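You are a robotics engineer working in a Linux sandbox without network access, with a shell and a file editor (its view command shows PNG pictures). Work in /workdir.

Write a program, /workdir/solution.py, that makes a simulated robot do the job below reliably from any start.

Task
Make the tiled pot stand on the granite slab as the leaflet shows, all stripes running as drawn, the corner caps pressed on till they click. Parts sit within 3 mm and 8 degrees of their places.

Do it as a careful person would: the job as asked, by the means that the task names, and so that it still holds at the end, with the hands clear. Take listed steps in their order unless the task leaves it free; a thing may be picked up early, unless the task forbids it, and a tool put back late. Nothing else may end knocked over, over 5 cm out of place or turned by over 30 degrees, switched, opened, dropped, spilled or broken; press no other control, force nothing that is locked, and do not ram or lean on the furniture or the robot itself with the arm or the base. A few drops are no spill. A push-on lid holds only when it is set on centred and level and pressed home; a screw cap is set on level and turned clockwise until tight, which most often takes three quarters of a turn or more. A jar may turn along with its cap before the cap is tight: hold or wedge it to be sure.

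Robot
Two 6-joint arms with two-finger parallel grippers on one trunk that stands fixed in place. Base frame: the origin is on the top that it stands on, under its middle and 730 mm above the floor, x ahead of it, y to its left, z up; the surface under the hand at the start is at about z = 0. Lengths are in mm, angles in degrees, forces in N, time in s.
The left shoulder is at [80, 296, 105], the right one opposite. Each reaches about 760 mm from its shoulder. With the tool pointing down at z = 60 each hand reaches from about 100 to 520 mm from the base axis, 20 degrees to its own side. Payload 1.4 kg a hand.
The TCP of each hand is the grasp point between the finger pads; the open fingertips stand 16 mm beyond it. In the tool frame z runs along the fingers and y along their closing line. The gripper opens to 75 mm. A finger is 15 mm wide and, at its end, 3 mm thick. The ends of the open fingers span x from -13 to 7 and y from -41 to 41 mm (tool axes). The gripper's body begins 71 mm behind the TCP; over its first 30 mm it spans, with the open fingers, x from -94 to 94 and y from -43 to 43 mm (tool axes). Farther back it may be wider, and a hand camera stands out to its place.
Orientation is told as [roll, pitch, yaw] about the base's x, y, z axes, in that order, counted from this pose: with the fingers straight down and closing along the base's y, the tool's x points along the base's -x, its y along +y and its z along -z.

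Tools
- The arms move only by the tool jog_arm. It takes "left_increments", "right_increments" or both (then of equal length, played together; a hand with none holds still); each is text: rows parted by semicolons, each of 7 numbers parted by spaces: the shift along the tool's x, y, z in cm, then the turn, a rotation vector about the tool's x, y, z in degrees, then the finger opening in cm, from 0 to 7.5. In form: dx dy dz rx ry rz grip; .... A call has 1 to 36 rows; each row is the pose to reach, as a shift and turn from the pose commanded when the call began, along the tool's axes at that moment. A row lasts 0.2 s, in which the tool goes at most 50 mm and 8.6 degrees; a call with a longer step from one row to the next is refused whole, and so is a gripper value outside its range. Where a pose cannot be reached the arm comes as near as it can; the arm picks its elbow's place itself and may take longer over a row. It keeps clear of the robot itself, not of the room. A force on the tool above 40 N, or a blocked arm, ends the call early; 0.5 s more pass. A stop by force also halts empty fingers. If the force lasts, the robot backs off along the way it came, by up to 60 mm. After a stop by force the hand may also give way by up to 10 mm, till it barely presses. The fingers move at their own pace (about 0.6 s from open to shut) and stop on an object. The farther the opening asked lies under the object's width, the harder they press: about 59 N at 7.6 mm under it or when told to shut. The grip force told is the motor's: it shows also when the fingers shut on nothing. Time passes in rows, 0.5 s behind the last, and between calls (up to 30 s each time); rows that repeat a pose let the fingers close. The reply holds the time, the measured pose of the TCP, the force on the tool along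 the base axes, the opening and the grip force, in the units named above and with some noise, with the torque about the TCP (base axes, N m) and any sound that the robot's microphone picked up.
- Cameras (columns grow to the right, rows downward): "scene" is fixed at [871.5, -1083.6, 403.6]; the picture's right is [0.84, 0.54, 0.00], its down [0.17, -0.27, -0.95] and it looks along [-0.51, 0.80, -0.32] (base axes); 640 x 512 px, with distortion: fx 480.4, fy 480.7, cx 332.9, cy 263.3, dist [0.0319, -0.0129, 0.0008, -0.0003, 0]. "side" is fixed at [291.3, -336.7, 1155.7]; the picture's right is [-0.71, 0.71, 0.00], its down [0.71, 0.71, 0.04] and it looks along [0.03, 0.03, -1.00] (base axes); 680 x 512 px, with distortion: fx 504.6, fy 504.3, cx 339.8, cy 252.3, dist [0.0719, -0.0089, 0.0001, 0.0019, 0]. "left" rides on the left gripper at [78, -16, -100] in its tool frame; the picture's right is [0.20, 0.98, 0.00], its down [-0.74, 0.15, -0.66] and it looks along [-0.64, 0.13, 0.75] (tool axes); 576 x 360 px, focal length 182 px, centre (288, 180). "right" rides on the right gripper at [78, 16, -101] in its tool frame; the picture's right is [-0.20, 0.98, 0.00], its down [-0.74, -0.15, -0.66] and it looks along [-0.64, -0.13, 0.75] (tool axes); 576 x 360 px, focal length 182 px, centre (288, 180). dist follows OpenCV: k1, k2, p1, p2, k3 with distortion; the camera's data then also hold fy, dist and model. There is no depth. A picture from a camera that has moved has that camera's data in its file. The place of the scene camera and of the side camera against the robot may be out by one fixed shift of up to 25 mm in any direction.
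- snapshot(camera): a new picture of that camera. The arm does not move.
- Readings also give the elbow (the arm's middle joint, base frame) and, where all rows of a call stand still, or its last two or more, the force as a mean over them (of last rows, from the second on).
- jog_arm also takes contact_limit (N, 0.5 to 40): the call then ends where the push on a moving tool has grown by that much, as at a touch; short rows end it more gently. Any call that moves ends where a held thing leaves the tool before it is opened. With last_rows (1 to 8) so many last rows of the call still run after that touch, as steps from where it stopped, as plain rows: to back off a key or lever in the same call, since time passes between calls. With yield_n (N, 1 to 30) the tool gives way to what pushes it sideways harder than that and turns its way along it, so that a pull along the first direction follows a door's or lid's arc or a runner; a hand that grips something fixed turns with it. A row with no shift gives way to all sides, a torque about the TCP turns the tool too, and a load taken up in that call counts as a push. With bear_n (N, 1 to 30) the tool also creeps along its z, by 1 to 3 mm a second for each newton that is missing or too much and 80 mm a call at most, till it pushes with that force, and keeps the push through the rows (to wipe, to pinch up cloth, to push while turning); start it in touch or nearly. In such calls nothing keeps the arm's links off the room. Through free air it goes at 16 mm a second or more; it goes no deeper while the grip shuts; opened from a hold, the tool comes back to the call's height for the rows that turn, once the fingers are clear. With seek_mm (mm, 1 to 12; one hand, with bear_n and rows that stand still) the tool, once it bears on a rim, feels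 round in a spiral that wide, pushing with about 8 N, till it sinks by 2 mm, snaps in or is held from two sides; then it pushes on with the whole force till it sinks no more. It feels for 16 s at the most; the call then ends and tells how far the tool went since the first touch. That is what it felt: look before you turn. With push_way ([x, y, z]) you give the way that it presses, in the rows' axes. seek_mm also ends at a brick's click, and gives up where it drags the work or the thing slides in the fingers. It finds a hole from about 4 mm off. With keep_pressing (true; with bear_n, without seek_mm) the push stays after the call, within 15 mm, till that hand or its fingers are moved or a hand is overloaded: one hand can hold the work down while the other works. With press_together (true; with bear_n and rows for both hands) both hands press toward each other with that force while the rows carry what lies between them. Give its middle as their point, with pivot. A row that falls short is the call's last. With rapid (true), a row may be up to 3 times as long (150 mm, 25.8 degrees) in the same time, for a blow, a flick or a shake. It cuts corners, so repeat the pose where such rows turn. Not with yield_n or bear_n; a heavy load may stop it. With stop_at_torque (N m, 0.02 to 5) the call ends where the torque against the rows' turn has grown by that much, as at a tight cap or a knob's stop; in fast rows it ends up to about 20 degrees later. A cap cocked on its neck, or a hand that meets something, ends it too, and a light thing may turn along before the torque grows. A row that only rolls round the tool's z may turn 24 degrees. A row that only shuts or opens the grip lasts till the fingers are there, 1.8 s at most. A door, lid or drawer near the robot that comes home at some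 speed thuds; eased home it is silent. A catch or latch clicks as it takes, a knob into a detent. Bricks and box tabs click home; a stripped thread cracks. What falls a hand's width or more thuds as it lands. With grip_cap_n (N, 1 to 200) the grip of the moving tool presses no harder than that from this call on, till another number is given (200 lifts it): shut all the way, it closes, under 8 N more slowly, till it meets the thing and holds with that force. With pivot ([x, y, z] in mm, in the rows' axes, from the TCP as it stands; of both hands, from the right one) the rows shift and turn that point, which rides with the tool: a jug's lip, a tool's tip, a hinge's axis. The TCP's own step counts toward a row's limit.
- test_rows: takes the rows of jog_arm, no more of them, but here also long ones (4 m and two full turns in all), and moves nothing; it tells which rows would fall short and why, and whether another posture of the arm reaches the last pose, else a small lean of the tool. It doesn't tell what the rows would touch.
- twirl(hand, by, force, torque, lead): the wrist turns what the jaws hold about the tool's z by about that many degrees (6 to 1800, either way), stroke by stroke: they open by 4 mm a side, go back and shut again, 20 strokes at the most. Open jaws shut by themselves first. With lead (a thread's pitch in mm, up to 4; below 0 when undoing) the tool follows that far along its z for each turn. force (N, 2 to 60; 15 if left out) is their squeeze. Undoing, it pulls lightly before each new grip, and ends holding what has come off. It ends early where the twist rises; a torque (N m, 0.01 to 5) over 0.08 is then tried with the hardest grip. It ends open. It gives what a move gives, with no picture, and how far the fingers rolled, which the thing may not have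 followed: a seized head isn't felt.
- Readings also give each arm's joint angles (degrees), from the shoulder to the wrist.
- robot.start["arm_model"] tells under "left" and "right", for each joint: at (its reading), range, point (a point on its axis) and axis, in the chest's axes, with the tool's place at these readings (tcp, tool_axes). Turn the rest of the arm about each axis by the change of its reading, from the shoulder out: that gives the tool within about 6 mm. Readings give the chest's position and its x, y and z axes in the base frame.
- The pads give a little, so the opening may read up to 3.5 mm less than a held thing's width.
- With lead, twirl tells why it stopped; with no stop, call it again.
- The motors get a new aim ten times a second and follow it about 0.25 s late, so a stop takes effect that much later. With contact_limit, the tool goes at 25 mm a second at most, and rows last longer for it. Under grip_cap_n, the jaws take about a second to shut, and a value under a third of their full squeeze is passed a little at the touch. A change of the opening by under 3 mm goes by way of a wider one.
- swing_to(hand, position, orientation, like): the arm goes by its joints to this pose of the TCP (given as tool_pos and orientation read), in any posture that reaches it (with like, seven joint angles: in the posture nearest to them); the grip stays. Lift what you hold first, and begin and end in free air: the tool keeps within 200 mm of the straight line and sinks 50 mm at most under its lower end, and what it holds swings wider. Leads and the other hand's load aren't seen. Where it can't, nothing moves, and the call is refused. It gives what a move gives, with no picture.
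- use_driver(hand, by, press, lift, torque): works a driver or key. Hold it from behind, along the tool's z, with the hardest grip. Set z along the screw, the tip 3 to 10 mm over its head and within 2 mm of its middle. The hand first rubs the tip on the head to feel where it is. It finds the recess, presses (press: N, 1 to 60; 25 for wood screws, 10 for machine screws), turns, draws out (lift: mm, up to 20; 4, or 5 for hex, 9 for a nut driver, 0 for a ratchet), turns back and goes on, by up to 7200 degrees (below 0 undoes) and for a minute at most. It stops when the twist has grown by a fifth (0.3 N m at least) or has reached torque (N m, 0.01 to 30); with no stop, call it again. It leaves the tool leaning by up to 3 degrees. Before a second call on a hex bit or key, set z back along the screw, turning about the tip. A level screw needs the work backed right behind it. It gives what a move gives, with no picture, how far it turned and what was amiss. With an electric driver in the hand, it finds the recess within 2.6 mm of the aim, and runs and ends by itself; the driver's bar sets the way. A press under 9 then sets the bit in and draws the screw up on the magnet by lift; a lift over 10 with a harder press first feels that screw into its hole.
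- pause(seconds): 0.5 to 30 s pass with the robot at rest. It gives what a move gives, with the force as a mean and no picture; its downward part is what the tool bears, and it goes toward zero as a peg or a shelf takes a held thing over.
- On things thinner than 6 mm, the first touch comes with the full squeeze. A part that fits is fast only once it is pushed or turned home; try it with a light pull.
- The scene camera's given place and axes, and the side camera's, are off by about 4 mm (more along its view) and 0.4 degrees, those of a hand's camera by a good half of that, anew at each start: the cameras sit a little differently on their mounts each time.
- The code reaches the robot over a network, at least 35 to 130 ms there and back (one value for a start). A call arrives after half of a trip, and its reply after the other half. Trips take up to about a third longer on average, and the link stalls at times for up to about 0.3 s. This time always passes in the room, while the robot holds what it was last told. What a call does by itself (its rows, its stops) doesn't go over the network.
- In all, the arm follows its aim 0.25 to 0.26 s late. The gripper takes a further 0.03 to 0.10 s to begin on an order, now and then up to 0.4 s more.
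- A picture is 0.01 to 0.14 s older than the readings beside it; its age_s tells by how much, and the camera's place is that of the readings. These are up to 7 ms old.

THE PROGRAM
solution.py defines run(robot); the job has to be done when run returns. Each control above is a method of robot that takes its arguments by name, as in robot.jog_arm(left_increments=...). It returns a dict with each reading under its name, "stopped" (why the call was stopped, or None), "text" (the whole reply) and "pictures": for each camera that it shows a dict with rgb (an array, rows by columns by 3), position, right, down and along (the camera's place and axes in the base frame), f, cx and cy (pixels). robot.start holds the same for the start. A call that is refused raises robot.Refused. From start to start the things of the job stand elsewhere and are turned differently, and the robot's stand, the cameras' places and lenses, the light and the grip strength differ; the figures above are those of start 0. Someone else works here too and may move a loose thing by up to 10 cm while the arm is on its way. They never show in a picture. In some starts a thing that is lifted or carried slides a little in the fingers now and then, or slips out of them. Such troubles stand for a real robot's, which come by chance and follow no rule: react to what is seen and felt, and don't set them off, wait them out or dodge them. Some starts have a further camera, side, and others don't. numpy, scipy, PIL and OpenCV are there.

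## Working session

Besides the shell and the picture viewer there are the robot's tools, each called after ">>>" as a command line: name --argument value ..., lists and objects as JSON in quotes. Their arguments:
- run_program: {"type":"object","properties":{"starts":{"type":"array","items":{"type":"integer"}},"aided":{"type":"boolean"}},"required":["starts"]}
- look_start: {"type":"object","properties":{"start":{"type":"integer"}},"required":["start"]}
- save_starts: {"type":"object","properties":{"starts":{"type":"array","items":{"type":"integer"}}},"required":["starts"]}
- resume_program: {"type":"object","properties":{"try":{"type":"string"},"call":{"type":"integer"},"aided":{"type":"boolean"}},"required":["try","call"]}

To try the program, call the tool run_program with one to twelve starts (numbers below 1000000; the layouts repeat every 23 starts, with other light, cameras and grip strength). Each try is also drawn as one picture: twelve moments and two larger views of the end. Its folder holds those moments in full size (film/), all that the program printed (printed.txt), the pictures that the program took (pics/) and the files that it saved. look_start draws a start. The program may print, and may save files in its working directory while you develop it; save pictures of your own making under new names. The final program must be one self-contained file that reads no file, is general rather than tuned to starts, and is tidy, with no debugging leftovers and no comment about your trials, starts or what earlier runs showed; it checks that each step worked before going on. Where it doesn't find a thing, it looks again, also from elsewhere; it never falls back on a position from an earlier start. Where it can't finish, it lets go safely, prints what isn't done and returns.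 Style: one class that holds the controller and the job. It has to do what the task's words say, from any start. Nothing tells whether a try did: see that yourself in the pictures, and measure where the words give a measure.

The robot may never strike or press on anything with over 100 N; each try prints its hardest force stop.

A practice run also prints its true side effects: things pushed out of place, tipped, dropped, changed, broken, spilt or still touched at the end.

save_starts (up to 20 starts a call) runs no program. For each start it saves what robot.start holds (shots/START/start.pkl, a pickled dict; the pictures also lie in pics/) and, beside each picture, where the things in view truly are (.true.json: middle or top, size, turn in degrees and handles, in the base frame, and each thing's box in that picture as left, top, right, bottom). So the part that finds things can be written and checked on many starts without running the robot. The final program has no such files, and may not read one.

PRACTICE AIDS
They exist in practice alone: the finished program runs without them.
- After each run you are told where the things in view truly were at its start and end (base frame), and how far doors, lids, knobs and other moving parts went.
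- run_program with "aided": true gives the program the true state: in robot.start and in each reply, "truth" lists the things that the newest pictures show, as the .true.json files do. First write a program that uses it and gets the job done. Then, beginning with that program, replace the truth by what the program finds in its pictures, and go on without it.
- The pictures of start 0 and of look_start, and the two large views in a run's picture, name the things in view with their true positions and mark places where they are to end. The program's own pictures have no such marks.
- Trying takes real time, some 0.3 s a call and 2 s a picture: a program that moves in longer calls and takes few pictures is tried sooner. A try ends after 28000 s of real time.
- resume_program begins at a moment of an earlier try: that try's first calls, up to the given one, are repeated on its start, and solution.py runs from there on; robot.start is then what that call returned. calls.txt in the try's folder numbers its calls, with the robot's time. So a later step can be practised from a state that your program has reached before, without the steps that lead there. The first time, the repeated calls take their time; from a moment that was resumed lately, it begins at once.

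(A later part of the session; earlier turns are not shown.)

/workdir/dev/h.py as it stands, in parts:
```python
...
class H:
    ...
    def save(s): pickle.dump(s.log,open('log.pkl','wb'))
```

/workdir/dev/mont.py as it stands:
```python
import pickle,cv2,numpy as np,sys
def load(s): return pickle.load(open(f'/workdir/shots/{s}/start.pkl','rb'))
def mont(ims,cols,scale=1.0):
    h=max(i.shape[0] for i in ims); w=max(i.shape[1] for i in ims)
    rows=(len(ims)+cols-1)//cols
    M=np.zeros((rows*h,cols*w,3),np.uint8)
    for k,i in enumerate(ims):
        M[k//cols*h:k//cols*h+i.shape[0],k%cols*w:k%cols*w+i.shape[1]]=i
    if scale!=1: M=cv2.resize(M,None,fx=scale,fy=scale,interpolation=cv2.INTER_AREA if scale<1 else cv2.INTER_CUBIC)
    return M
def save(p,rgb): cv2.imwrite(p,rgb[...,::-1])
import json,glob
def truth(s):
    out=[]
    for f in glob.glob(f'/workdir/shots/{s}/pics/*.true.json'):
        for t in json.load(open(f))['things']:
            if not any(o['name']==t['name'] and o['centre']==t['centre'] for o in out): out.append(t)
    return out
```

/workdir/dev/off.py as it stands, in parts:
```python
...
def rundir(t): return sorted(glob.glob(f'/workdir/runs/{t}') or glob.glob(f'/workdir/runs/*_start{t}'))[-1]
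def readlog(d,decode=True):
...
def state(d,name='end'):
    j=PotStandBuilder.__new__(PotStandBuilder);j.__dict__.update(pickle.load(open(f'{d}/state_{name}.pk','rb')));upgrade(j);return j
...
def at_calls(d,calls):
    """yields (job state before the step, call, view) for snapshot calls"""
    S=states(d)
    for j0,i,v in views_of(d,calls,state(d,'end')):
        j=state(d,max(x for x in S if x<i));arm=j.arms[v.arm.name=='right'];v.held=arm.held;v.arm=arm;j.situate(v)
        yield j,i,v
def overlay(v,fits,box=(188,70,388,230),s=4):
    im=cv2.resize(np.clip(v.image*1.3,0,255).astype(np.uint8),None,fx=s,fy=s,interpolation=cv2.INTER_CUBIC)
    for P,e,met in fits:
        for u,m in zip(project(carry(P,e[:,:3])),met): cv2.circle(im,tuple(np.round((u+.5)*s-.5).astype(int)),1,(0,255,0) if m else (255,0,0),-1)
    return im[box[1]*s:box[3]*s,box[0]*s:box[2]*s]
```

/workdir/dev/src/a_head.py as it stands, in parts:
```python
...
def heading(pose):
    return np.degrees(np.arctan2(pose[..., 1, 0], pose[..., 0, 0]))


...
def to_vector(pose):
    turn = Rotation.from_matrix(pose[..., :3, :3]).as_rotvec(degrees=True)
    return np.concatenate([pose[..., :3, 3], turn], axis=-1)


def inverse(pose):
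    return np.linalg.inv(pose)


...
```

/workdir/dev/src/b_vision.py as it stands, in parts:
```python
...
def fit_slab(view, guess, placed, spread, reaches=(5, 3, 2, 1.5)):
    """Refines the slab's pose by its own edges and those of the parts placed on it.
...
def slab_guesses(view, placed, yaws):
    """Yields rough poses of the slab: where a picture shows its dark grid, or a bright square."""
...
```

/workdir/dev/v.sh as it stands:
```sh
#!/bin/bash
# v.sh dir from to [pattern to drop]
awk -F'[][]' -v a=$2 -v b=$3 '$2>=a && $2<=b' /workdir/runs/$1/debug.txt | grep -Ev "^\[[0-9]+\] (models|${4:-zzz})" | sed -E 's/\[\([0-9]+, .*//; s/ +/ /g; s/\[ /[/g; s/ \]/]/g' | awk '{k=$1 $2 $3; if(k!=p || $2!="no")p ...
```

```bash
cd /workdir/dev; grep -n "no route\|follow short\|back off\|stopped" ../runs/024_start217/debug.txt ../runs/024_start223/debug.txt ../runs/024_start216/debug.txt ../runs/024_start226/debug.txt ../runs/024_start221/debug.txt ../runs/024_start227/debug.txt| cut -c1-220
```

```text
../runs/024_start217/debug.txt:79:[93] stopped right None []
../runs/024_start217/debug.txt:227:[222] no route right [  66.88   52.46   45.76   75.42  102.64 -109.5 ] [155.15 -24.48 137.66  64.84  90.83 -42.62]
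../runs/024_start217/debug.txt:229:[222] no route right [  66.88   52.46   45.76   75.42  102.64 -109.5 ] [143.12 -17.91 137.1   79.06  90.2  -84.82]
../runs/024_start217/debug.txt:231:[222] no route right [  66.88   52.46   45.76   75.42  102.64 -109.5 ] [137.75  -7.05 128.3   72.25  77.56 -46.86]
../runs/024_start217/debug.txt:233:[222] no route right [  66.88   52.46   45.76   75.42  102.64 -109.5 ] [164.22 -12.61 133.24  77.39  93.47 -93.12]
../runs/024_start217/debug.txt:235:[222] no route right [  66.88   52.46   45.76   75.42  102.64 -109.5 ] [130.57 -14.1  134.36  77.03  84.18 -68.38]
../runs/024_start217/debug.txt:237:[222] no route right [  66.88   52.46   45.76   75.42  102.64 -109.5 ] [148.71  -6.62 128.19  75.21  83.32 -65.33]
../runs/024_start217/debug.txt:239:[223] stopped right None ["right hand out of reach, approached as far as the arm can:row 22 (row 22: the arm would meet the robot's body; short by 8.0 mm and 0.0 degrees)"]
../runs/024_start217/debug.txt:240:[224] follow short [-27.68   2.12  -8.75   0.41  -0.71 -64.14]
../runs/024_start217/debug.txt:266:[250] stopped right stopped in row 12 (right hand): the held thing left the tool; the commanded pose is now the measured one []
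../runs/024_start217/debug.txt:267:[250] follow short [-13.89 -46.51  58.21  -3.94  23.54  74.53]
../runs/024_start223/debug.txt:344:[339] stopped right None ["right hand out of reach, approached as far as the arm can:row 11 (row 11: the arm would meet the robot's body; short by 9.0 mm and 0.0 degrees)"]
../runs/024_start223/debug.txt:346:[342] stopped right None ["right hand out of reach, approached as far as the arm can:row 1 (row 1: the arm would meet the robot's body; short by 5.0 mm and 1.0 degrees)"]
../runs/024_start223/debug.txt:350:[345] no route right [116.7   -9.88 129.63  81.14  84.13 -76.46] [ 88.26  -6.53 126.54  72.42  91.68 -15.59]
../runs/024_start223/debug.txt:351:[345] back off -9.56 22.93
../runs/024_start223/debug.txt:353:[347] stopped right None ["right hand out of reach, approached as far as the arm can:row 8 (row 8: the arm would meet the robot's body; short by 17.0 mm and 4.0 degrees)"]
../runs/024_start223/debug.txt:354:[348] follow short [21.8  -5.52 -4.1   6.04  3.72  6.41]
../runs/024_start223/debug.txt:356:[349] no route right [126.46 -14.92 125.38  86.18  87.03 -69.11] [106.16 -11.3  130.27  72.19 105.34  33.56]
../runs/024_start223/debug.txt:358:[349] no route right [126.46 -14.92 125.38  86.18  87.03 -69.11] [ 83.66  -8.1  128.13  73.39  72.17 -37.29]
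../runs/024_start223/debug.txt:360:[350] stopped right stopped in row 8 (right hand): the arm was blocked; the commanded pose is now the measured one []
../runs/024_start223/debug.txt:361:[350] follow short [  9.91   8.43 -16.06  13.27  -6.69 -14.09]
../runs/024_start223/debug.txt:363:[351] no route right [116.07 -12.8  118.59  80.43  81.45 -56.91] [ 89.08 -19.23 133.61  66.53  88.14  15.09]
../runs/024_start216/debug.txt:106:[120] stopped right None ["right hand out of reach, approached as far as the arm can:row 24 (row 24: the arm would meet the robot's body; short by 5.0 mm and 2.0 degrees)"]
../runs/024_start216/debug.txt:107:[121] follow short [ -0.29  -8.13 -18.49 -12.91  12.61   0.05]
../runs/024_start216/debug.txt:113:[128] stopped right None ['right hand out of reach, approached as far as the arm can:row 7 (row 7: joint 4 at its end (1 is at the shoulder); short by 7.0 mm and 1.0 degrees)']
../runs/024_start216/debug.txt:154:[163] stopped right stopped in row 3 (right hand): it sank and bears again, or is held from two sides; the commanded pose is now the measured one []
../runs/024_start216/debug.txt:412:[373] stopped left stopped in row 3 (left hand): the held thing left the tool; the commanded pose is now the measured one []
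../runs/024_start216/debug.txt:413:[373] follow short [-48.96 -17.09  25.78  -9.39   1.68   6.36]
../runs/024_start226/debug.txt:155:[172] follow short [ 2.29  3.86  4.35 -9.13 -1.11  1.63]
../runs/024_start226/debug.txt:453:[431] stopped left stopped in row 10 (left hand): the held thing left the tool; the commanded pose is now the measured one []
../runs/024_start226/debug.txt:454:[431] follow short [-0.07  0.58 -0.13  0.66 -0.4  -0.16]
../runs/024_start221/debug.txt:306:[333] stopped right None ['right hand out of reach, approached as far as the arm can:row 25 (row 25: the arm would meet the other arm; short by 14.0 mm and 6.0 degrees)']
../runs/024_start221/debug.txt:307:[335] follow short [  0.78 -11.01   8.73  16.13  -4.13  93.94]
../runs/024_start227/debug.txt:262:[266] stopped left stopped in row 10 (left hand): the held thing left the tool; the commanded pose is now the measured one []
../runs/024_start227/debug.txt:400:[372] stopped left None ["left hand out of reach, approached as far as the arm can:row 24 (row 24: the arm would meet the robot's body; short by 7.0 mm and 5.0 degrees)"]
../runs/024_start227/debug.txt:401:[373] follow short [-25.41   8.04  -7.89  -9.02   1.38  32.18]
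```

```bash
cd /workdir/dev; ./v.sh 024_start223 330 375 'descend|held|slab' ; echo; ./v.sh 024_start226 160 185 'descend|held'; cat shw.py; cat off.py
```

```text
[331] MISS grey 2 [0.02 -0.3 1.66 -0.05 -0.29 0.26] [1.9 -1.7 5.9]
[332] opened 56.00 [0.32 -0.05 0.97]
[334] JUDGE grey [0.15 -0.81 -1.12 -1.1 -0.4 0.5] 1.00 0.92 True
[334] shove grey right [33.65 -170.57] [120.34 43.61 0.] 20.00 [6.25 35.45 3.46]
[337] part grey [0.58 -1.42 2.07 0.26 -0.12 -0.48] z 1.25 1.00 0.94
[339] stopped right None ["right hand out of reach, approached as far as the arm can:row 11 (row 11: the arm would meet the robot's body; short by 9.0 mm and 0.0 degrees)
[340] pressed [1.2 0.7 0.4] [24.59 3.2 3.23] [24.84 2.14 -1.94] [120.34 43.61 0.]
[342] stopped right None ["right hand out of reach, approached as far as the arm can:row 1 (row 1: the arm would meet the robot's body; short by 5.0 mm and 1.0 degrees)"]
[344] part grey [0. 0. 0. -0. 0. 0.] z 0.00 0.00 0.00
[344] near [(array([80.65, -157.01]), False, 1.0)]
[344] choose grey right [80.65 -157.01] tilt 12.00 6.56
[345] no route right [116.7 -9.88 129.63 81.14 84.13 -76.46] [88.26 -6.53 126.54 72.42 91.68 -15.59]
[345] back off -9.56 22.93
[346] shove grey right [80.65 -157.01] [70.39 33.6 0.] 20.00 [-6.25 35.45 3.46]
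[347] stopped right None ["right hand out of reach, approached as far as the arm can:row 8 (row 8: the arm would meet the robot's body; short by 17.0 mm and 4.0 degrees)"
[348] follow short [21.8 -5.52 -4.1 6.04 3.72 6.41]
[348] shove grey right [80.65 -157.01] [84.79 23.54 0.] 20.00 [0. 35. 3.46]
[349] no route right [126.46 -14.92 125.38 86.18 87.03 -69.11] [106.16 -11.3 130.27 72.19 105.34 33.56]
[349] shove grey right [80.65 -157.01] [87.59 8.45 0.] 20.00 [6.25 35.45 3.46]
[349] no route right [126.46 -14.92 125.38 86.18 87.03 -69.11] [83.66 -8.1 128.13 73.39 72.17 -37.29]
[349] shove grey right [80.65 -157.01] [97.7 -7.67 0.] 0.00 [13. 35.71 2.5]
[350] stopped right stopped in row 8 (right hand): the arm was blocked; the commanded pose is now the measured one []
[350] follow short [9.91 8.43 -16.06 13.27 -6.69 -14.09]
[350] shove grey right [80.65 -157.01] [87.59 8.45 0.] 0.00 [6.25 35.45 2.5]
[351] no route right [116.07 -12.8 118.59 80.43 81.45 -56.91] [89.08 -19.23 133.61 66.53 88.14 15.09]
[351] shove grey right [80.65 -157.01] [70.39 33.6 0.] 20.00 [-6.25 35.45 3.46]
[353] part grey [-1.21 -0.43 -0.91 -0.09 0.04 -0.16] z 0.73 0.97 0.96
[355] pressed [-1. -1.3 0.7] [-69.7 -24.6 11.37] [68.19 30.6 -2.27] [70.39 33.6 0.]
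[358] part grey [-1.39 -5.89 0.71 -0.06 0.03 0.18] z 0.71 0.95 0.97
[358] choose grey right [147.9 -128.99] tilt 12.00 3.16
[360] part grey [1.76 -0.49 -0.8 -0.13 -0.1 -0.34] z -0.09 1.00 0.96
[362] part grey [0.97 -0.05 -0.01 -0.04 0.08 0.34] z -0.10 0.98 0.94
[362] pick miss [-0.83 -2.01 -0.58] [0. -0.8 0.8]
[363] closed 47.00
[366] MISS grey 6 [1.88 1.03 31.31 -0.03 0.9 -0.79] [-2.2 0. -0.7]
[368] MISS grey 2 [-1.35 2.62 7.68 0.46 -0.2 -0.31] [0.1 0.1 -0.3]
[370] MISS grey 2 [-0.32 -0.06 2.1 -0.2 -0.04 -0.18] [0.7 0.4 5.9]
[371] opened 55.90 [0.18 0.32 0.34]
[373] JUDGE grey [-0.12 -0.34 -0.61 0. 0.58 -0.54] 0.99 0.92 True
[373] choose cream right [200.38 -343.25] tilt 0.00 2.54
[375] part cream [1.08 -0.07 0.52 0.11 0.12 -0.64] z -0.37 1.00 0.88

[160] part strip [-10.12 -4.1 6.1 -0.46 0.56 -0.49] z 4.24 1.00 1.00
[163] part strip [3.84 1.32 -1.29 0.3 -0.19 0.08] z 2.90 0.92 1.00
[163] pick miss [1. -1.82 -3.3] [0.9 -3. -0.3]
[166] part strip [1.34 0.75 -0.33 -0.04 -0.04 -0.01] z 2.56 0.90 1.00
[166] pick miss [-0.61 -0.73 -0.94] [1. -3.1 0.5]
[167] closed 16.80
[172] follow short [2.29 3.86 4.35 -9.13 -1.11 1.63]
[176] slab [-0.61 0.63 0.32 -0.16 0.04 -0.1] 371 0.97 
[176] MISS strip 6 [-1.26 -0.32 32.38 0.06 -0.45 -0.99] [-0.2 0.8 -1.]
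[178] slab [-0.08 0.33 -0.08 -0.04 0.08 -0.07] 347 0.93 
[178] MISS strip 2 [-0.67 0.25 13.04 0.13 0.09 0.08] [0.5 0.3 0.3]
[180] slab [-0.17 0.2 -0.72 -0.03 -0. 0.01] 328 0.91 
[180] MISS strip 2 [1.11 -0.39 7.75 -0.27 -0.74 0.52] [-0.1 1.4 13.4]
[182] slab [0.33 -0.19 0.86 -0.03 -0.05 -0.05] 333 0.92 
[182] MISS strip 2 [1.15 -0.2 11.08 -0.15 -0.06 -0.01] [0.4 1.6 0.5]
[184] slab [-0.15 0.34 -0.39 0.06 0.03 0.08] 325 0.91 
[184] MISS strip 2 [-1.29 -0.06 1.16 -0.53 0.84 -0.21] [0.9 -0.4 3.9]
[185] opened 26.30 [0.47 -2.44 0.83]
from off import *
import off; off.debug=lambda *a:0
# shw.py run:call,call ... -> pictures with the known parts drawn in
ims=[]
for a in sys.argv[1:]:
    t,c=a.split(':');d=rundir(t if '_' in t else f'*_start{t}')
    for j,i,v in at_calls(d,[int(x) for x in c.split(',')]):
        im=np.clip(v.image*1.2,0,255).astype(np.uint8).copy()
        for p in j.parts+j.on_slab():
            px=project(carry(inverse(v.camera)@p.pose,outline(p.kind)+(0,0,11)))
            for u in px: cv2.circle(im,tuple(np.round(u).astype(int)),1,(255,0,0),-1)
        cv2.putText(im,f'{t}:{i} {v.q.round(0)}',(2,14),0,.5,(0,255,0));ims.append(im)
save('a.png',mont(ims,min(3,len(ims))))
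# offline helpers: from off import *
import glob,pickle,sys,os,time
exec(''.join(open(f).read() for f in sorted(glob.glob('/workdir/dev/src/*.py')))+open('/workdir/dev/harness.py').read())
from mont import mont,save,truth
def rundir(t): return sorted(glob.glob(f'/workdir/runs/{t}') or glob.glob(f'/workdir/runs/*_start{t}'))[-1]
def readlog(d,decode=True):
    L=[];f=open(d+'/log.pk','rb')
    while True:
        try: n,k,r=pickle.load(f)
        except Exception: break
        if isinstance(r,dict) and decode:
            for p in r['pictures'].values(): p['rgb']=cv2.imdecode(p['rgb'],1)
        L.append((n,k,r))
    return L
class End(BaseException): pass
class Replay:
    class Refused(Exception): pass
    def __init__(s,d,until=10**9): s.L=readlog(d,False);s.start=s.L[0][2];s.i=0;s.until=until
    def __getattr__(s,n):
        def f(**k):
            s.i+=1;_DBG.n=s.i
            if s.i>=len(s.L) or s.i>s.until: raise End
            m,kk,r=s.L[s.i]
            if m!=n: print('diverged',s.i,m,n);raise End
            if isinstance(r,str): raise s.Refused(r)
            r=dict(r);r['pictures']={c:dict(p,rgb=cv2.imdecode(p['rgb'],1)) for c,p in r['pictures'].items()}
            return r
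        return f
def campose(p):
    T=shift(*p['position']);T[:3,:3]=Rotation.from_matrix(np.array([p['right'],p['down'],p['along']]).T).as_matrix();return T
def dots(im,px,c,s=1):
    for u in px.reshape(-1,2):
        x,y=np.round((u+.5)*s-.5).astype(int)
        if 0<=x<im.shape[1] and 0<=y<im.shape[0]: im[y,x]=c
def state(d,name='end'):
    j=PotStandBuilder.__new__(PotStandBuilder);j.__dict__.update(pickle.load(open(f'{d}/state_{name}.pk','rb')));upgrade(j);return j
import re
KN={'brass corner cap':'cap','walnut edge strip':'strip','brown centre tile':'centre','grey striped tile':'grey','cream striped tile':'cream','granite slab':'slab'}
def world_truth(s,j):
    T=truth(s%23);S=[t for t in T if 'slab' in t['name']][0];A=flat(*S['centre'][:2],S['yaw'])
    A=A@spin(2,90*round((heading(j.slab)-heading(A))/90));M=j.slab@inverse(A)
    return [(KN[t['name']],M@flat(*t['centre'][:2],t['yaw'])) for t in T if t['name'] in KN and 'slab' not in t['name']]
def thaw(j,v):
    v.image=v.image.astype(np.float32);j.situate(v);return v
def pic(L,i): 
    p=list(L[i][2]['pictures'].values())[0]['rgb'];return p if p.ndim==3 else cv2.imdecode(p,1)
def zoom(L,calls,box=(215,110,365,230),s=2.5,cols=3,f='a.png'):
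    ims=[]
    for i in calls:
        im=cv2.resize(pic(L,i)[box[1]:box[3],box[0]:box[2]],None,fx=s,fy=s,interpolation=cv2.INTER_CUBIC);cv2.putText(im,str(i),(2,14),0,.5,(0,255,0));ims.append(im)
    save(f,mont(ims,cols))
def views_of(d,calls=None,j=None):
    """re-creates views from a log; yields (i, name, reply or view)"""
    R=Replay(d);j=j or PotStandBuilder(R);j.robot=R;j.read(R.start)
    for i,(n,k,r) in enumerate(R.L):
        if i==0 or isinstance(r,str): continue
        if n=='snapshot':
            if k['camera'] in SIDES and (calls is None or i in calls): R.i=i-1;yield j,i,j.look(j.arms[k['camera']=='right'])
        elif 'clock' in r: j.read(r)
def states(d): return sorted(int(re.findall(r'_(\d+)\.pk',f)[0]) for f in glob.glob(d+'/state_*.pk') if re.findall(r'_(\d+)\.pk',f))
def at_calls(d,calls):
    """yields (job state before the step, call, view) for snapshot calls"""
    S=states(d)
    for j0,i,v in views_of(d,calls,state(d,'end')):
        j=state(d,max(x for x in S if x<i));arm=j.arms[v.arm.name=='right'];v.held=arm.held;v.arm=arm;j.situate(v)
        yield j,i,v
def overlay(v,fits,box=(188,70,388,230),s=4):
    im=cv2.resize(np.clip(v.image*1.3,0,255).astype(np.uint8),None,fx=s,fy=s,interpolation=cv2.INTER_CUBIC)
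    for P,e,met in fits:
        for u,m in zip(project(carry(P,e[:,:3])),met): cv2.circle(im,tuple(np.round((u+.5)*s-.5).astype(int)),1,(0,255,0) if m else (255,0,0),-1)
    return im[box[1]*s:box[3]*s,box[0]*s:box[2]*s]
```

```bash
cd /workdir/dev; python3 shw.py 024_start214:69,71,73,88; sed -n '/^def slab_edges/,/^def find_leaflet/p' src/b_vision.py | head -170
```

```text
def slab_edges(eye, ribs=True):
    """The slab's rim and the sides of its ribs as they show to an eye in its frame."""
    edges = []
    for turn, (_, ahead, above) in quarters(eye):
        y, z = ((SLAB_HALF, SLAB_BOTTOM + BEVEL / 2) if ahead > SLAB_HALF
                else (SLAB_HALF - BEVEL, SLAB_TOP))
        lines = [straight_edge((-94, y, z), (94, y, z), (0, 1, 0), LIGHT, 5)]
        for rib, cell in itertools.product((-1.5, -0.5, 0.5, 1.5), (-1, 0, 1)) if ribs else ():
            slant = (rib * PITCH - ahead) / (above - SLAB_TOP)
            y, z = np.add((rib * PITCH, SLAB_TOP), max(RIB, key=lambda at: at[0] + slant * at[1]))
            lines.append(straight_edge((cell * PITCH - 18, y, z), (cell * PITCH + 18, y, z),
                                       (0, -1, 0), LIGHT, 6))
        edges.append(moved_edges(turn, np.vstack(lines)))
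    return np.vstack(edges)


def part_edges(kind, eye, foot=False, inlaid=False):
    """A part's outline and stripes as they show to an eye in its frame.

    On the table its foot shows too; inlaid, a tile is brighter than the joints round it.
    """
    if kind == "cap":
        radius, toward = HALF[kind][0], np.arctan2(eye[1], eye[0])
        half = np.linspace(-1.35, 1.35, 14)
        sides = [straight_edge(radius * way + (0, 0, 2), radius * way + (0, 0, THICKNESS - 2),
                               way, BRASS, 2)
                 for way in np.outer((1, -1), (-np.sin(toward), np.cos(toward), 0))]
        return np.vstack([round_edge((0, 0, THICKNESS), radius, toward + np.pi + half, 1, BRASS),
                          round_edge((0, 0, THICKNESS), radius + BEVEL, toward + half, 1, ANY),
                          round_edge((0, 0, 0), radius, toward + half, 1, BRASS), *sides])
    edges, bands, top = [], BANDS.get(kind, ()), THICKNESS - BEVEL / 2
    for index, (turn, (_, ahead, _)) in enumerate(quarters(eye)):
        along, out = HALF[kind][::-1] if index % 2 else HALF[kind]
        side = (ahead - out) * THICKNESS * FOCUS / length(eye) ** 2       # its breadth in pixels
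        lines = [straight_edge((2 - along, out, z), (along - 2, out, z), (0, 1, 0),
                               LIGHT if inlaid and bands else ANY, 1.5 if along < 10 else 4)
                 for z, shows in ((top, not 0 < side < 2.5), (0, foot and side > 0)) if shows]
        for (limit, inner), (_, outer) in zip(bands, bands[1:]):
            if abs(inner - outer) > 0.25 and (kind == "centre" or index % 2 == 0):
                half = (limit if kind == "centre" else along) - 2
                lines.append(straight_edge((-half, limit, THICKNESS), (half, limit, THICKNESS),
                                           (0, np.sign(inner - outer), 0), LIGHT, 4))
        if kind == "strip" and index % 2 == 0:
            angles = np.arange(18) * np.pi / 9
            lines.append(round_edge((DOWEL, 0, top), HOLE_RADIUS, angles, -1, ANY))
        edges += [moved_edges(turn, line) for line in lines]
    return np.vstack(edges)


def unhidden(eye, edges, parts):
    """Which edge samples none of these parts hides or crowds."""
    seen = np.ones(len(edges), bool)
    for part in parts:
        seen &= ~hidden(eye, edges[:, :3], part.pose, half_size(part.kind) + 1)
    return seen


def below(view, height):
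    """The frame of a level plane, with its origin under the camera."""
    return shift(*view.camera[:2, 3], height)


def top_view(view, plane, scale, span):
    """The picture laid out on a frame's xy plane, span round its origin, and where it is valid."""
    steps = np.arange(-span, span, scale)
    x, y = np.meshgrid(steps, steps)
    pixels = project(carry(inverse(view.camera) @ plane, np.stack([x, y, 0 * x], axis=-1)))
    return sample(view.image, pixels), sample(view.clear, pixels) > 0.99


def best_matches(image, patterns, floor, spacing, most):
    """Peaks of the correlation with any (pattern, mask), as (score, column, row, index).

    A little grain is added, lest blank areas match everything.
    """
    size = len(patterns[0][0])
    image = image + 0.01 * np.random.default_rng(0).standard_normal(image.shape, np.float32)
    scores = np.nan_to_num([cv2.matchTemplate(image, pattern, cv2.TM_CCOEFF_NORMED, mask=mask)
                            for pattern, mask in patterns], posinf=0, neginf=0)
    score = scores.max(axis=0)
    peaks = (score >= cv2.dilate(score, np.ones((spacing, spacing), np.uint8))) & (score > floor)
    found = [(score[row, column], column + size / 2 - 0.5, row + size / 2 - 0.5,
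              scores[:, row, column].argmax()) for row, column in zip(*np.nonzero(peaks))]
    return sorted(found, reverse=True)[:most]


def turned_grid(half, scale, yaw):
    """x and y, in a turned frame, of the pixels of a square pattern."""
    steps = np.arange(-half, half + 0.01, scale, dtype=np.float32)
    x, y = np.meshgrid(steps, steps)
    cosine, sine = np.float32(np.cos(np.radians(yaw))), np.float32(np.sin(np.radians(yaw)))
    return x * cosine + y * sine, y * cosine - x * sine


def fit_slab(view, guess, placed, spread, reaches=(5, 3, 2, 1.5)):
    """Refines the slab's pose by its own edges and those of the parts placed on it.

    The fit is sound if the edges meet the picture's in both directions, at the rim and inside.
    """
    eye = (inverse(guess) @ view.camera)[:3, 3]
    groups, blockers = [(None, slab_edges(eye))], list(placed)
    for part in placed:
        if part.kind != "cap":
            own = part_edges(part.kind, carry(inverse(part.pose), eye[None])[0], inlaid=True)
            groups.append((part, moved_edges(part.pose, own)))
    if view.held is not None:
        blockers.append(Record(kind=view.held.kind,
                               pose=inverse(guess) @ view.tool @ view.held.pose))
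    edges = np.vstack([own[unhidden(eye, own, [part for part in blockers if part is not owner])]
                       for owner, own in groups])
    fit = fit_pose(view, inverse(view.camera) @ guess, edges, spread, reaches)
    fit.sound = fit.count > 50
    if fit.sound:
        group = 2 * (np.abs(fit.edges[:, :2]).max(axis=1) > SLAB_HALF - 1) + (
            np.abs(fit.edges[:, 3]) > 0.7)
        fit.groups = [(int(np.sum(group == k)), round(float(fit.met[group == k].mean()), 2)) for k in range(4) if np.any(group == k)]  #dbg
        fit.sound = all(fit.met[group == k].mean() > 0.5
                        for k in range(4) if np.sum(group == k) > 9)
    return fit


def slab_guesses(view, placed, yaws):
    """Yields rough poses of the slab: where a picture shows its dark grid, or a bright square."""
    scale, span = 5.0, 620
    top, valid = top_view(view, below(view, SLAB_TOP), scale, span)
    grey = top.mean(axis=2)
    grey[~valid] = np.median(grey[valid])
    closed = cv2.morphologyEx(grey, cv2.MORPH_CLOSE, np.ones((5, 5), np.uint8))
    lines = cv2.GaussianBlur(np.minimum(1 - grey / (closed + 1), 0.3) * valid, (0, 0), 0.8)
    grids, squares = [], []
    for yaw in yaws:
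        x, y = np.abs(turned_grid(100, scale, yaw))
        beside = np.minimum(*np.abs(np.abs(np.array([x, y]) - PITCH) - PITCH / 2))
        beside = np.maximum(beside, np.maximum(x, y) - 1.5 * PITCH)
        grids.append((np.float32(np.exp(-(beside / 8) ** 2)), None))
        x, y = turned_grid(150, scale, yaw)
        points = np.stack([x, y, 0 * x + SLAB_TOP + 1], axis=-1)
        bright = np.maximum(np.abs(x), np.abs(y)) < SLAB_HALF
        for part in placed:
            if part.kind == "strip":
                bright &= box_distance(points, part.pose, half_size("strip")) > 0
        squares.append((np.float32(bright), None))
    matches = best_matches(lines, grids, 0.3, 9, 3) + best_matches(grey / 50, squares, 0.4, 15, 3)
    for _, column, row, index in matches:
        yield below(view, 0) @ flat(scale * column - span, scale * row - span, yaws[index])


def find_slab(view, placed=(), yaws=np.arange(0, 90, 7.5), least=120):
    """Finds the slab anywhere in a picture, from a rough place of the camera."""
    fits, spread = [], (30, 30, 25, 4, 4, 10)
    for guess in slab_guesses(view, placed, yaws):
        pose = inverse(view.camera) @ guess
        rim = fit_pose(view, pose, slab_edges(inverse(pose)[:3, 3], ribs=False), spread,
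                       (14, 10, 6, 4))
        fits += [fit_slab(view, start, placed, spread, (8, 6, 4, 3, 2, 1.5))
                 for start in (guess, view.camera @ rim.pose)]
    fits = [fit for fit in fits if fit.count > least and fit.share > (0.65 if placed else 0.8)
            and lean(view.camera @ fit.pose) < 10]
    return max(fits, key=lambda fit: fit.count, default=None)


def find_leaflet(views, slab, least):
```

View /workdir/dev/a.png

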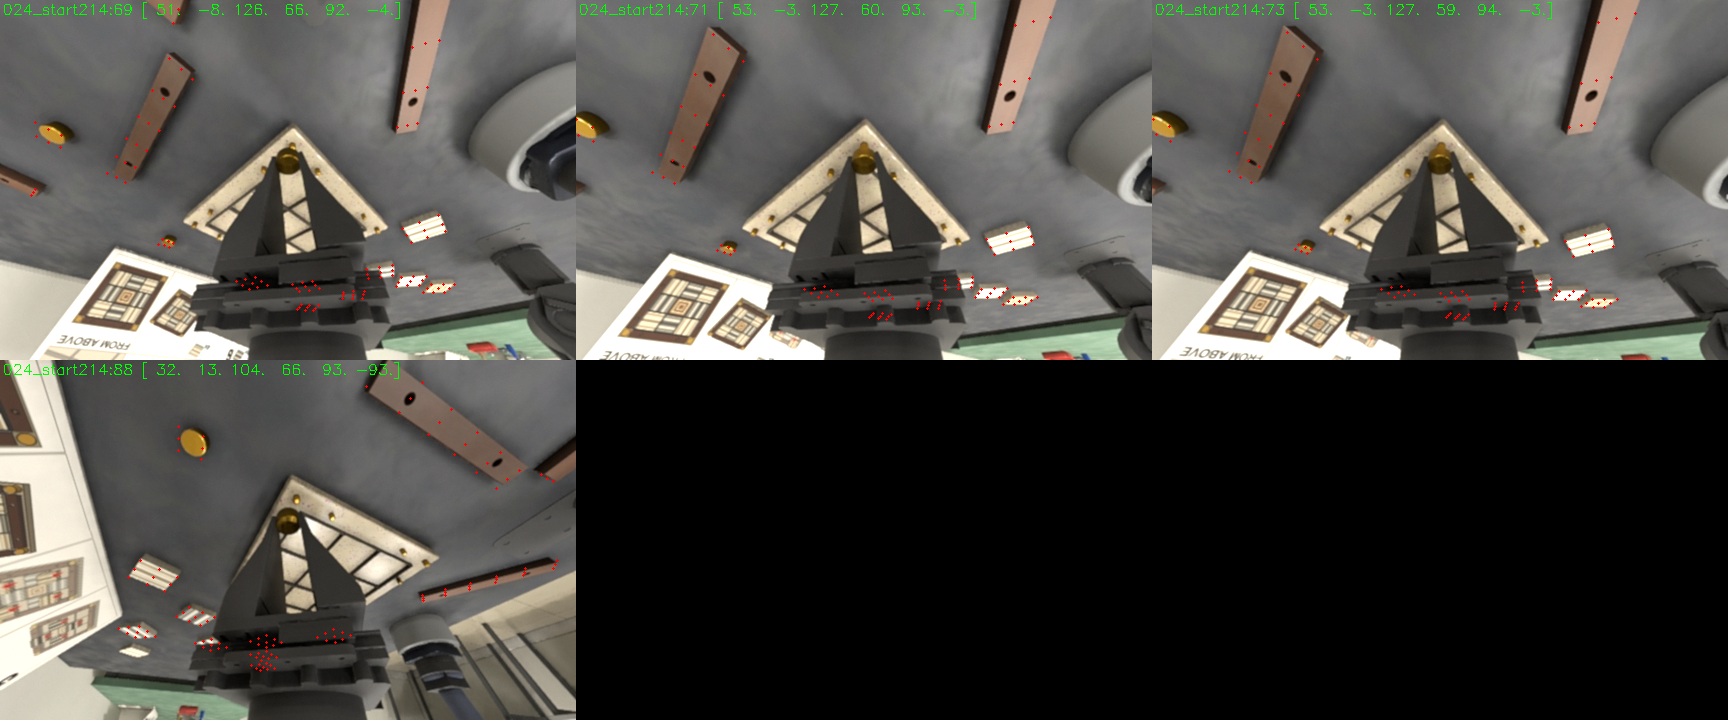

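```bash
cd /workdir/dev; cat > t99.py <<'E'
from off import *
import off; off.debug=lambda *a:0
d=rundir('024_start214')
good=state(d,95).slab
ims=[]
for j,i,v in at_calls(d,[69,71,73]):
    print(i,'guess vs good',to_vector(inverse(good)@j.slab))
    for nm,g,slack in (('guess6',j.slab,6),('guess2',j.slab,2),('good6',good,6),('good2',good,2)):
        fit=fit_slab(v,g,j.placed,(slack,slack,1+slack/3,.4,.4,slack/3),(slack+1,3,2,1.5))
        print(nm,to_vector(inverse(good)@v.camera@fit.pose),fit.count,round(fit.share,2),fit.groups,fit.sound)
        if nm in('guess6','good2') and i==69: ims.append(overlay(v,[(fit.pose,fit.edges,fit.met)],box=(170,110,400,270),s=4))
    for g in slab_guesses(v,j.placed,heading(j.slab)+np.arange(-36,37,6)):
        print('  guess',to_vector(inverse(good)@g))
save('a.png',mont(ims,2))
E
python3 t99.py
```

```text
69 guess vs good [-1.14 -1.73  0.    0.    0.    0.04]
guess6 [ 6.22 -5.02 -4.92 -0.4   0.56  0.08] 103 0.81 [(29, 0.24), (13, 0.85), (38, 1.0), (47, 1.0)] False
guess2 [ 1.37 -3.49 -1.22  0.72 -0.37  0.36] 129 0.93 [(36, 1.0), (16, 0.44), (38, 1.0), (48, 1.0)] False
good6 [ 6.21 -4.94 -4.74 -0.34  0.52  0.1 ] 105 0.82 [(30, 0.3), (13, 0.85), (38, 1.0), (47, 1.0)] False
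good2 [ 1.   -0.68 -0.59 -0.09 -0.26  0.02] 127 0.92 [(33, 1.0), (19, 0.95), (38, 1.0), (48, 0.79)] True
  guess [ 67.12 193.8    0.     0.     0.     6.04]
71 guess vs good [-1.14 -1.73  0.    0.    0.    0.04]
guess6 [ 1.11 -5.09 -2.59  0.09  0.21  0.12] 127 0.9 [(35, 0.86), (21, 0.67), (38, 1.0), (47, 0.96)] True
guess2 [ 0.5  -1.34 -0.38 -0.17 -0.11 -0.02] 134 0.94 [(35, 1.0), (22, 1.0), (38, 1.0), (47, 0.83)] True
good6 [ 1.1  -5.08 -2.56  0.1   0.2   0.13] 127 0.9 [(35, 0.86), (21, 0.67), (38, 1.0), (47, 0.96)] True
good2 [ 0.47 -1.27 -0.35 -0.14 -0.08 -0.  ] 137 0.97 [(35, 1.0), (21, 1.0), (38, 1.0), (47, 0.91)] True
73 guess vs good [-1.14 -1.73  0.    0.    0.    0.04]
guess6 [ 1.61 -5.03 -2.98  0.12  0.19  0.09] 127 0.91 [(34, 0.88), (21, 0.62), (38, 1.0), (47, 0.98)] True
guess2 [ 1.35 -4.38 -1.7   0.52 -0.1   0.19] 126 0.91 [(34, 1.0), (21, 0.43), (38, 1.0), (46, 0.98)] False
good6 [ 1.62 -5.03 -2.99  0.11  0.2   0.09] 127 0.91 [(34, 0.88), (21, 0.62), (38, 1.0), (47, 0.98)] True
good2 [ 0.96 -1.04 -0.81 -0.09 -0.05 -0.  ] 136 0.99 [(35, 1.0), (18, 1.0), (38, 1.0), (46, 0.98)] True
```

View /workdir/dev/a.png

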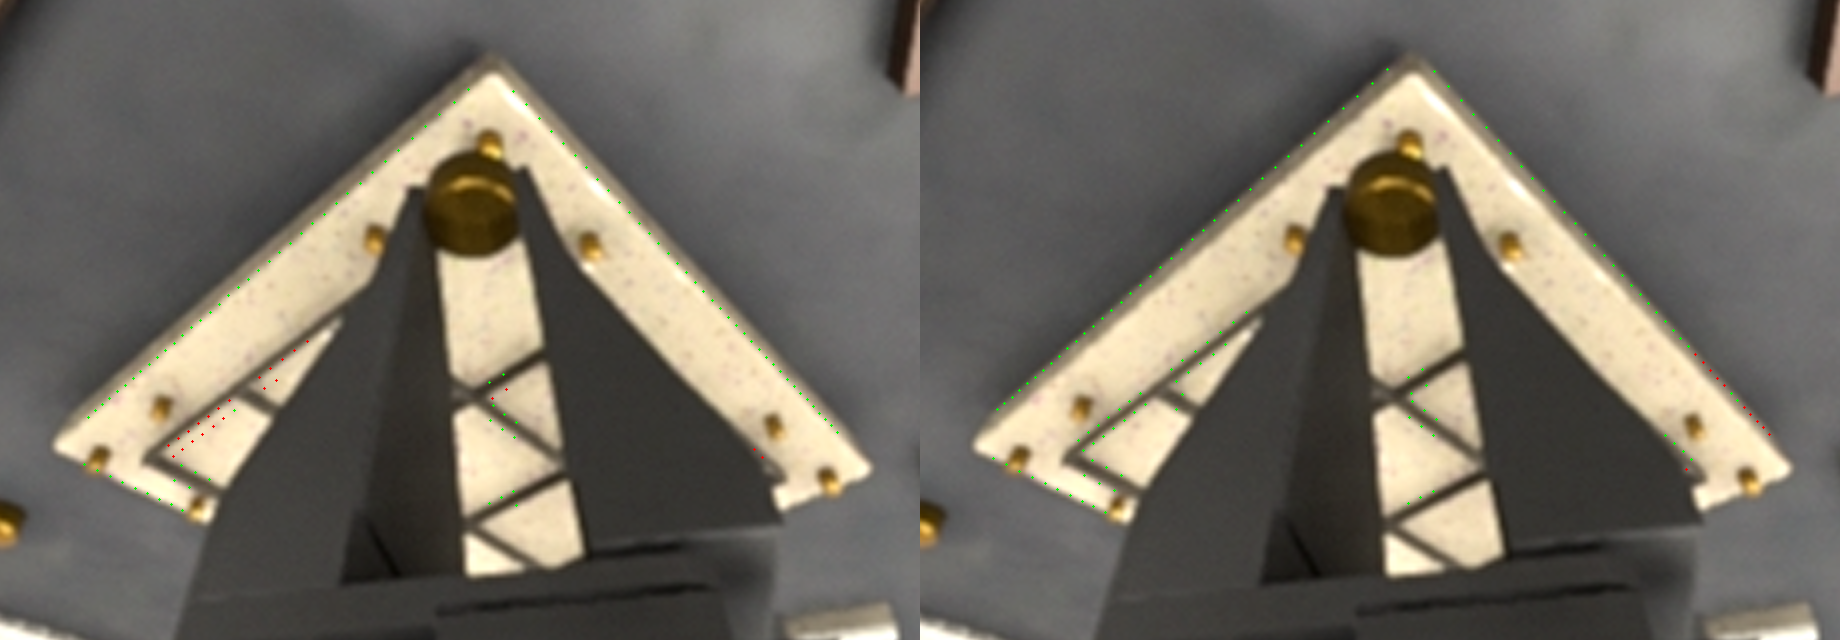

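```bash
cd /workdir/dev; cat > t100.py <<'E'
from off import *
d=rundir('024_start223');L=readlog(d,False)
for i in (339,342,347,348,350,351):
    n,k,r=L[i]; print(i,n,{a:b for a,b in k.items() if 'incr' not in a}); print('   ',re.sub(r'left_[^\n]*\n','',r['text'])[:900].replace('\n',' | '))
d=rundir('024_start226');L=readlog(d,False)
for i in (170,171,172,173):
    n,k,r=L[i]; print(i,n,{a:b for a,b in k.items() if 'incr' not in a}); print('   ',re.sub(r'left_[^\n]*\n','',r['text'])[:700].replace('\n',' | '))
E
python3 t100.py; ls ../runs/024_start223/film; sed -n '336,352p' ../runs/024_start223/calls.txt | cut -c1-150
```

```text
339 jog_arm {}
    clock: 690.7 | right_tool_pos: [49.6, -161.3, 21.5] | right_orientation: [20.1, -1.5, -165.9] | right_ft_force: [-2.6, 0.0, -0.3] | right_moment: [-0.04, 0.01, -0.04] | right_gripper_width: 0.1 | right_grasp_force: 41.3 | right_joint angles: [108.8, -4.8, 0.0, 136.9, 67.8, 87.0, -86.1] | right_elbow: [60.7, -300.2, 370.6] | right hand out of reach, approached as far as the arm can: row 11 (row 11: the arm would meet the robot's body; short by 9.0 mm and 0.0 degrees) | right joints allow a turn about the tool's z of: [0.0, -30.0] | the right forearm leant on something, up to 12 N | chest position: [-0.1, -0.1, 105.1] | chest axes: [[1.0, 0.0, 0.0], [0.0, 1.0, 0.0], [0.0, 0.0, 1.0]]
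342 jog_arm {}
    clock: 696.0 | right_tool_pos: [35.4, -181.1, 67.6] | right_orientation: [22.8, -0.4, -169.6] | right_ft_force: [-1.1, 0.3, -0.5] | right_moment: [0.0, -0.02, -0.02] | right_gripper_width: 0.1 | right_grasp_force: 40.7 | right_joint angles: [114.2, -9.0, 0.0, 130.3, 80.9, 84.3, -77.4] | right_elbow: [67.8, -319.6, 364.5] | right hand out of reach, approached as far as the arm can: row 1 (row 1: the arm would meet the robot's body; short by 5.0 mm and 1.0 degrees) | right joints allow a turn about the tool's z of: [0.0, -30.0] | chest position: [-0.1, -0.1, 105.1] | chest axes: [[1.0, 0.0, 0.0], [0.0, 1.0, 0.0], [0.0, 0.0, 1.0]]
347 jog_arm {}
    clock: 707.3 | right_tool_pos: [-8.1, -132.1, 72.1] | right_orientation: [9.4, -5.6, -168.1] | right_ft_force: [0.4, 0.3, 0.0] | right_moment: [0.0, 0.01, 0.0] | right_gripper_width: 0.0 | right_grasp_force: 40.4 | right_joint angles: [118.1, -9.4, 0.0, 125.1, 71.7, 82.1, -74.8] | right_elbow: [70.2, -319.4, 366.7] | right hand out of reach, approached as far as the arm can: row 8 (row 8: the arm would meet the robot's body; short by 17.0 mm and 4.0 degrees) | right joints allow a turn about the tool's z of: [0.0, -40.0] | chest position: [-0.1, -0.1, 105.1] | chest axes: [[1.0, 0.0, 0.0], [0.0, 1.0, 0.0], [0.0, 0.0, 1.0]]
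348 jog_arm {}
    clock: 709.2 | right_tool_pos: [15.9, -185.7, 103.1] | right_orientation: [16.6, 3.2, -164.4] | right_ft_force: [-0.1, 0.0, 1.4] | right_moment: [0.04, 0.01, -0.02] | right_gripper_width: 0.0 | right_grasp_force: 41.0 | right_joint angles: [126.5, -14.9, 0.0, 125.3, 86.2, 87.1, -69.1] | right_elbow: [88.2, -336.3, 360.7] | right joints allow a turn about the tool's z of: [60.0, -10.0] | chest position: [-0.1, -0.1, 105.1] | chest axes: [[1.0, 0.0, 0.0], [0.0, 1.0, 0.0], [0.0, 0.0, 1.0]]
350 jog_arm {}
    clock: 728.4 | right_tool_pos: [-1.2, -148.2, 113.6] | right_orientation: [9.9, -3.7, 172.2] | right_ft_force: [0.6, -0.4, -0.3] | right_moment: [-0.03, -0.01, -0.01] | right_gripper_width: 0.0 | right_grasp_force: 40.8 | right_joint angles: [116.1, -12.7, 0.0, 118.5, 80.5, 81.5, -56.9] | right_elbow: [74.8, -332.2, 360.5] | right joints allow a turn about the tool's z of: [0.0, -60.0] | the right forearm leant on something, up to 10 N | chest position: [-0.1, -0.1, 105.1] | chest axes: [[1.0, 0.0, 0.0], [0.0, 1.0, 0.0], [0.0, 0.0, 1.0]] | stops so far: 1 | stopped in row 8 (right hand): the arm was blocked; the commanded pose is now the measured one
351 swing_to {'hand': 'right', 'position': [-1.1999999999999673, -148.20000000000005, 113.5999999999998], 'orientation': [9.899999999999995, -3.700000000000024, 172.2], 'like': [116.1, -12.7, 0.0, 118.5, 80.5, 81.5, -56.9]}
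    clock: 733.8 | right_tool_pos: [-1.0, -148.1, 113.7] | right_orientation: [9.9, -3.7, 172.2] | right_ft_force: [-0.2, -1.1, -0.4] | right_moment: [-0.01, -0.02, 0.0] | right_gripper_width: 0.0 | right_grasp_force: 39.9 | right_joint angles: [116.0, -12.7, 0.0, 118.5, 80.5, 81.4, -57.0] | right_elbow: [74.8, -332.2, 360.5] | chest position: [-0.1, -0.1, 105.1] | chest axes: [[1.0, 0.0, 0.0], [0.0, 1.0, 0.0], [0.0, 0.0, 1.0]] | stops so far: 1
170 jog_arm {}
    clock: 378.5 | right_tool_pos: [305.9, -246.3, 398.1] | right_orientation: [0.4, -54.2, 11.8] | right_ft_force: [0.1, -0.4, -0.4] | right_moment: [-0.01, 0.01, -0.01] | right_gripper_width: 75.2 | right_grasp_force: 0.0 | right_joint angles: [12.3, -15.4, 0.0, 60.8, 80.4, 90.0, 0.3] | right_elbow: [11.4, -310.7, 358.3] | left joints allow a turn about the tool's z of: [90.0, -10.0] | chest position: [-0.0, -0.1, 104.9] | chest axes: [[1.0, 0.0, 0.0002], [0.0, 1.0, -0.0001], [-0.0002, 0.0001, 1.0]] | stops so far: 1
171 pause {'seconds': 1.0}
    clock: 380.2 | right_tool_pos: [305.9, -246.3, 398.1] | right_orientation: [0.4, -54.2, 11.8] | right_ft_force: [0.3, -0.6, -0.5] | right_mean force: [-0.07, 0.04, -0.11] | right_moment: [0.01, -0.03, -0.02] | right_gripper_width: 75.2 | right_grasp_force: 0.1 | right_joint angles: [12.3, -15.4, 0.0, 60.8, 80.4, 90.0, 0.3] | right_elbow: [11.4, -310.7, 358.3] | chest position: [-0.0, -0.1, 104.9] | chest axes: [[1.0, 0.0, 0.0001], [0.0, 1.0, -0.0001], [-0.0001, 0.0001, 1.0]] | stops so far: 1
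172 jog_arm {}
    clock: 384.2 | right_tool_pos: [305.9, -246.2, 398.1] | right_orientation: [0.4, -54.2, 11.8] | right_ft_force: [-0.3, 0.9, -0.2] | right_moment: [0.03, 0.01, -0.03] | right_gripper_width: 75.2 | right_grasp_force: 0.0 | right_joint angles: [12.3, -15.4, 0.0, 60.8, 80.4, 90.0, 0.3] | right_elbow: [11.4, -310.7, 358.3] | left joints allow a turn about the tool's z of: [110.0, -130.0] | chest position: [-0.0, -0.1, 104.9] | chest axes: [[1.0, 0.0, 0.0], [0.0, 1.0, 0.0], [0.0, 0.0, 1.0]] | stops so far: 1
173 jog_arm {}
    clock: 386.3 | right_tool_pos: [305.9, -246.3, 398.1] | right_orientation: [0.4, -54.2, 11.8] | right_ft_force: [0.1, 0.7, -0.3] | right_moment: [0.01, -0.02, 0.0] | right_gripper_width: 75.2 | right_grasp_force: 0.2 | right_joint angles: [12.3, -15.4, 0.0, 60.8, 80.4, 90.0, 0.3] | right_elbow: [11.4, -310.7, 358.3] | left joints allow a turn about the tool's z of: [110.0, -130.0] | chest position: [-0.0, -0.1, 104.9] | chest axes: [[1.0, 0.0, 0.0001], [0.0, 1.0, 0.0001], [-0.0001, -0.0001, 1.0]] | stops so far: 1
00_0s.png
01_25s.png
02_65s.png
03_93s.png
04_125s.png
05_222s.png
06_281s.png
07_398s.png
08_496s.png
09_620s.png
10_852s.png
11_923s.png
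336 684.6 s jog_arm
337 684.7 s snapshot
338 687.9 s jog_arm
339 690.7 s jog_arm
340 692.6 s jog_arm
341 695.0 s jog_arm
342 696.0 s jog_arm
343 696.9 s jog_arm
344 697.0 s snapshot
345 698.0 s swing_to
346 700.0 s jog_arm
347 707.3 s jog_arm
348 709.2 s jog_arm
349 714.6 s swing_to
350 728.4 s jog_arm
351 733.8 s swing_to
352 745.0 s jog_arm
```

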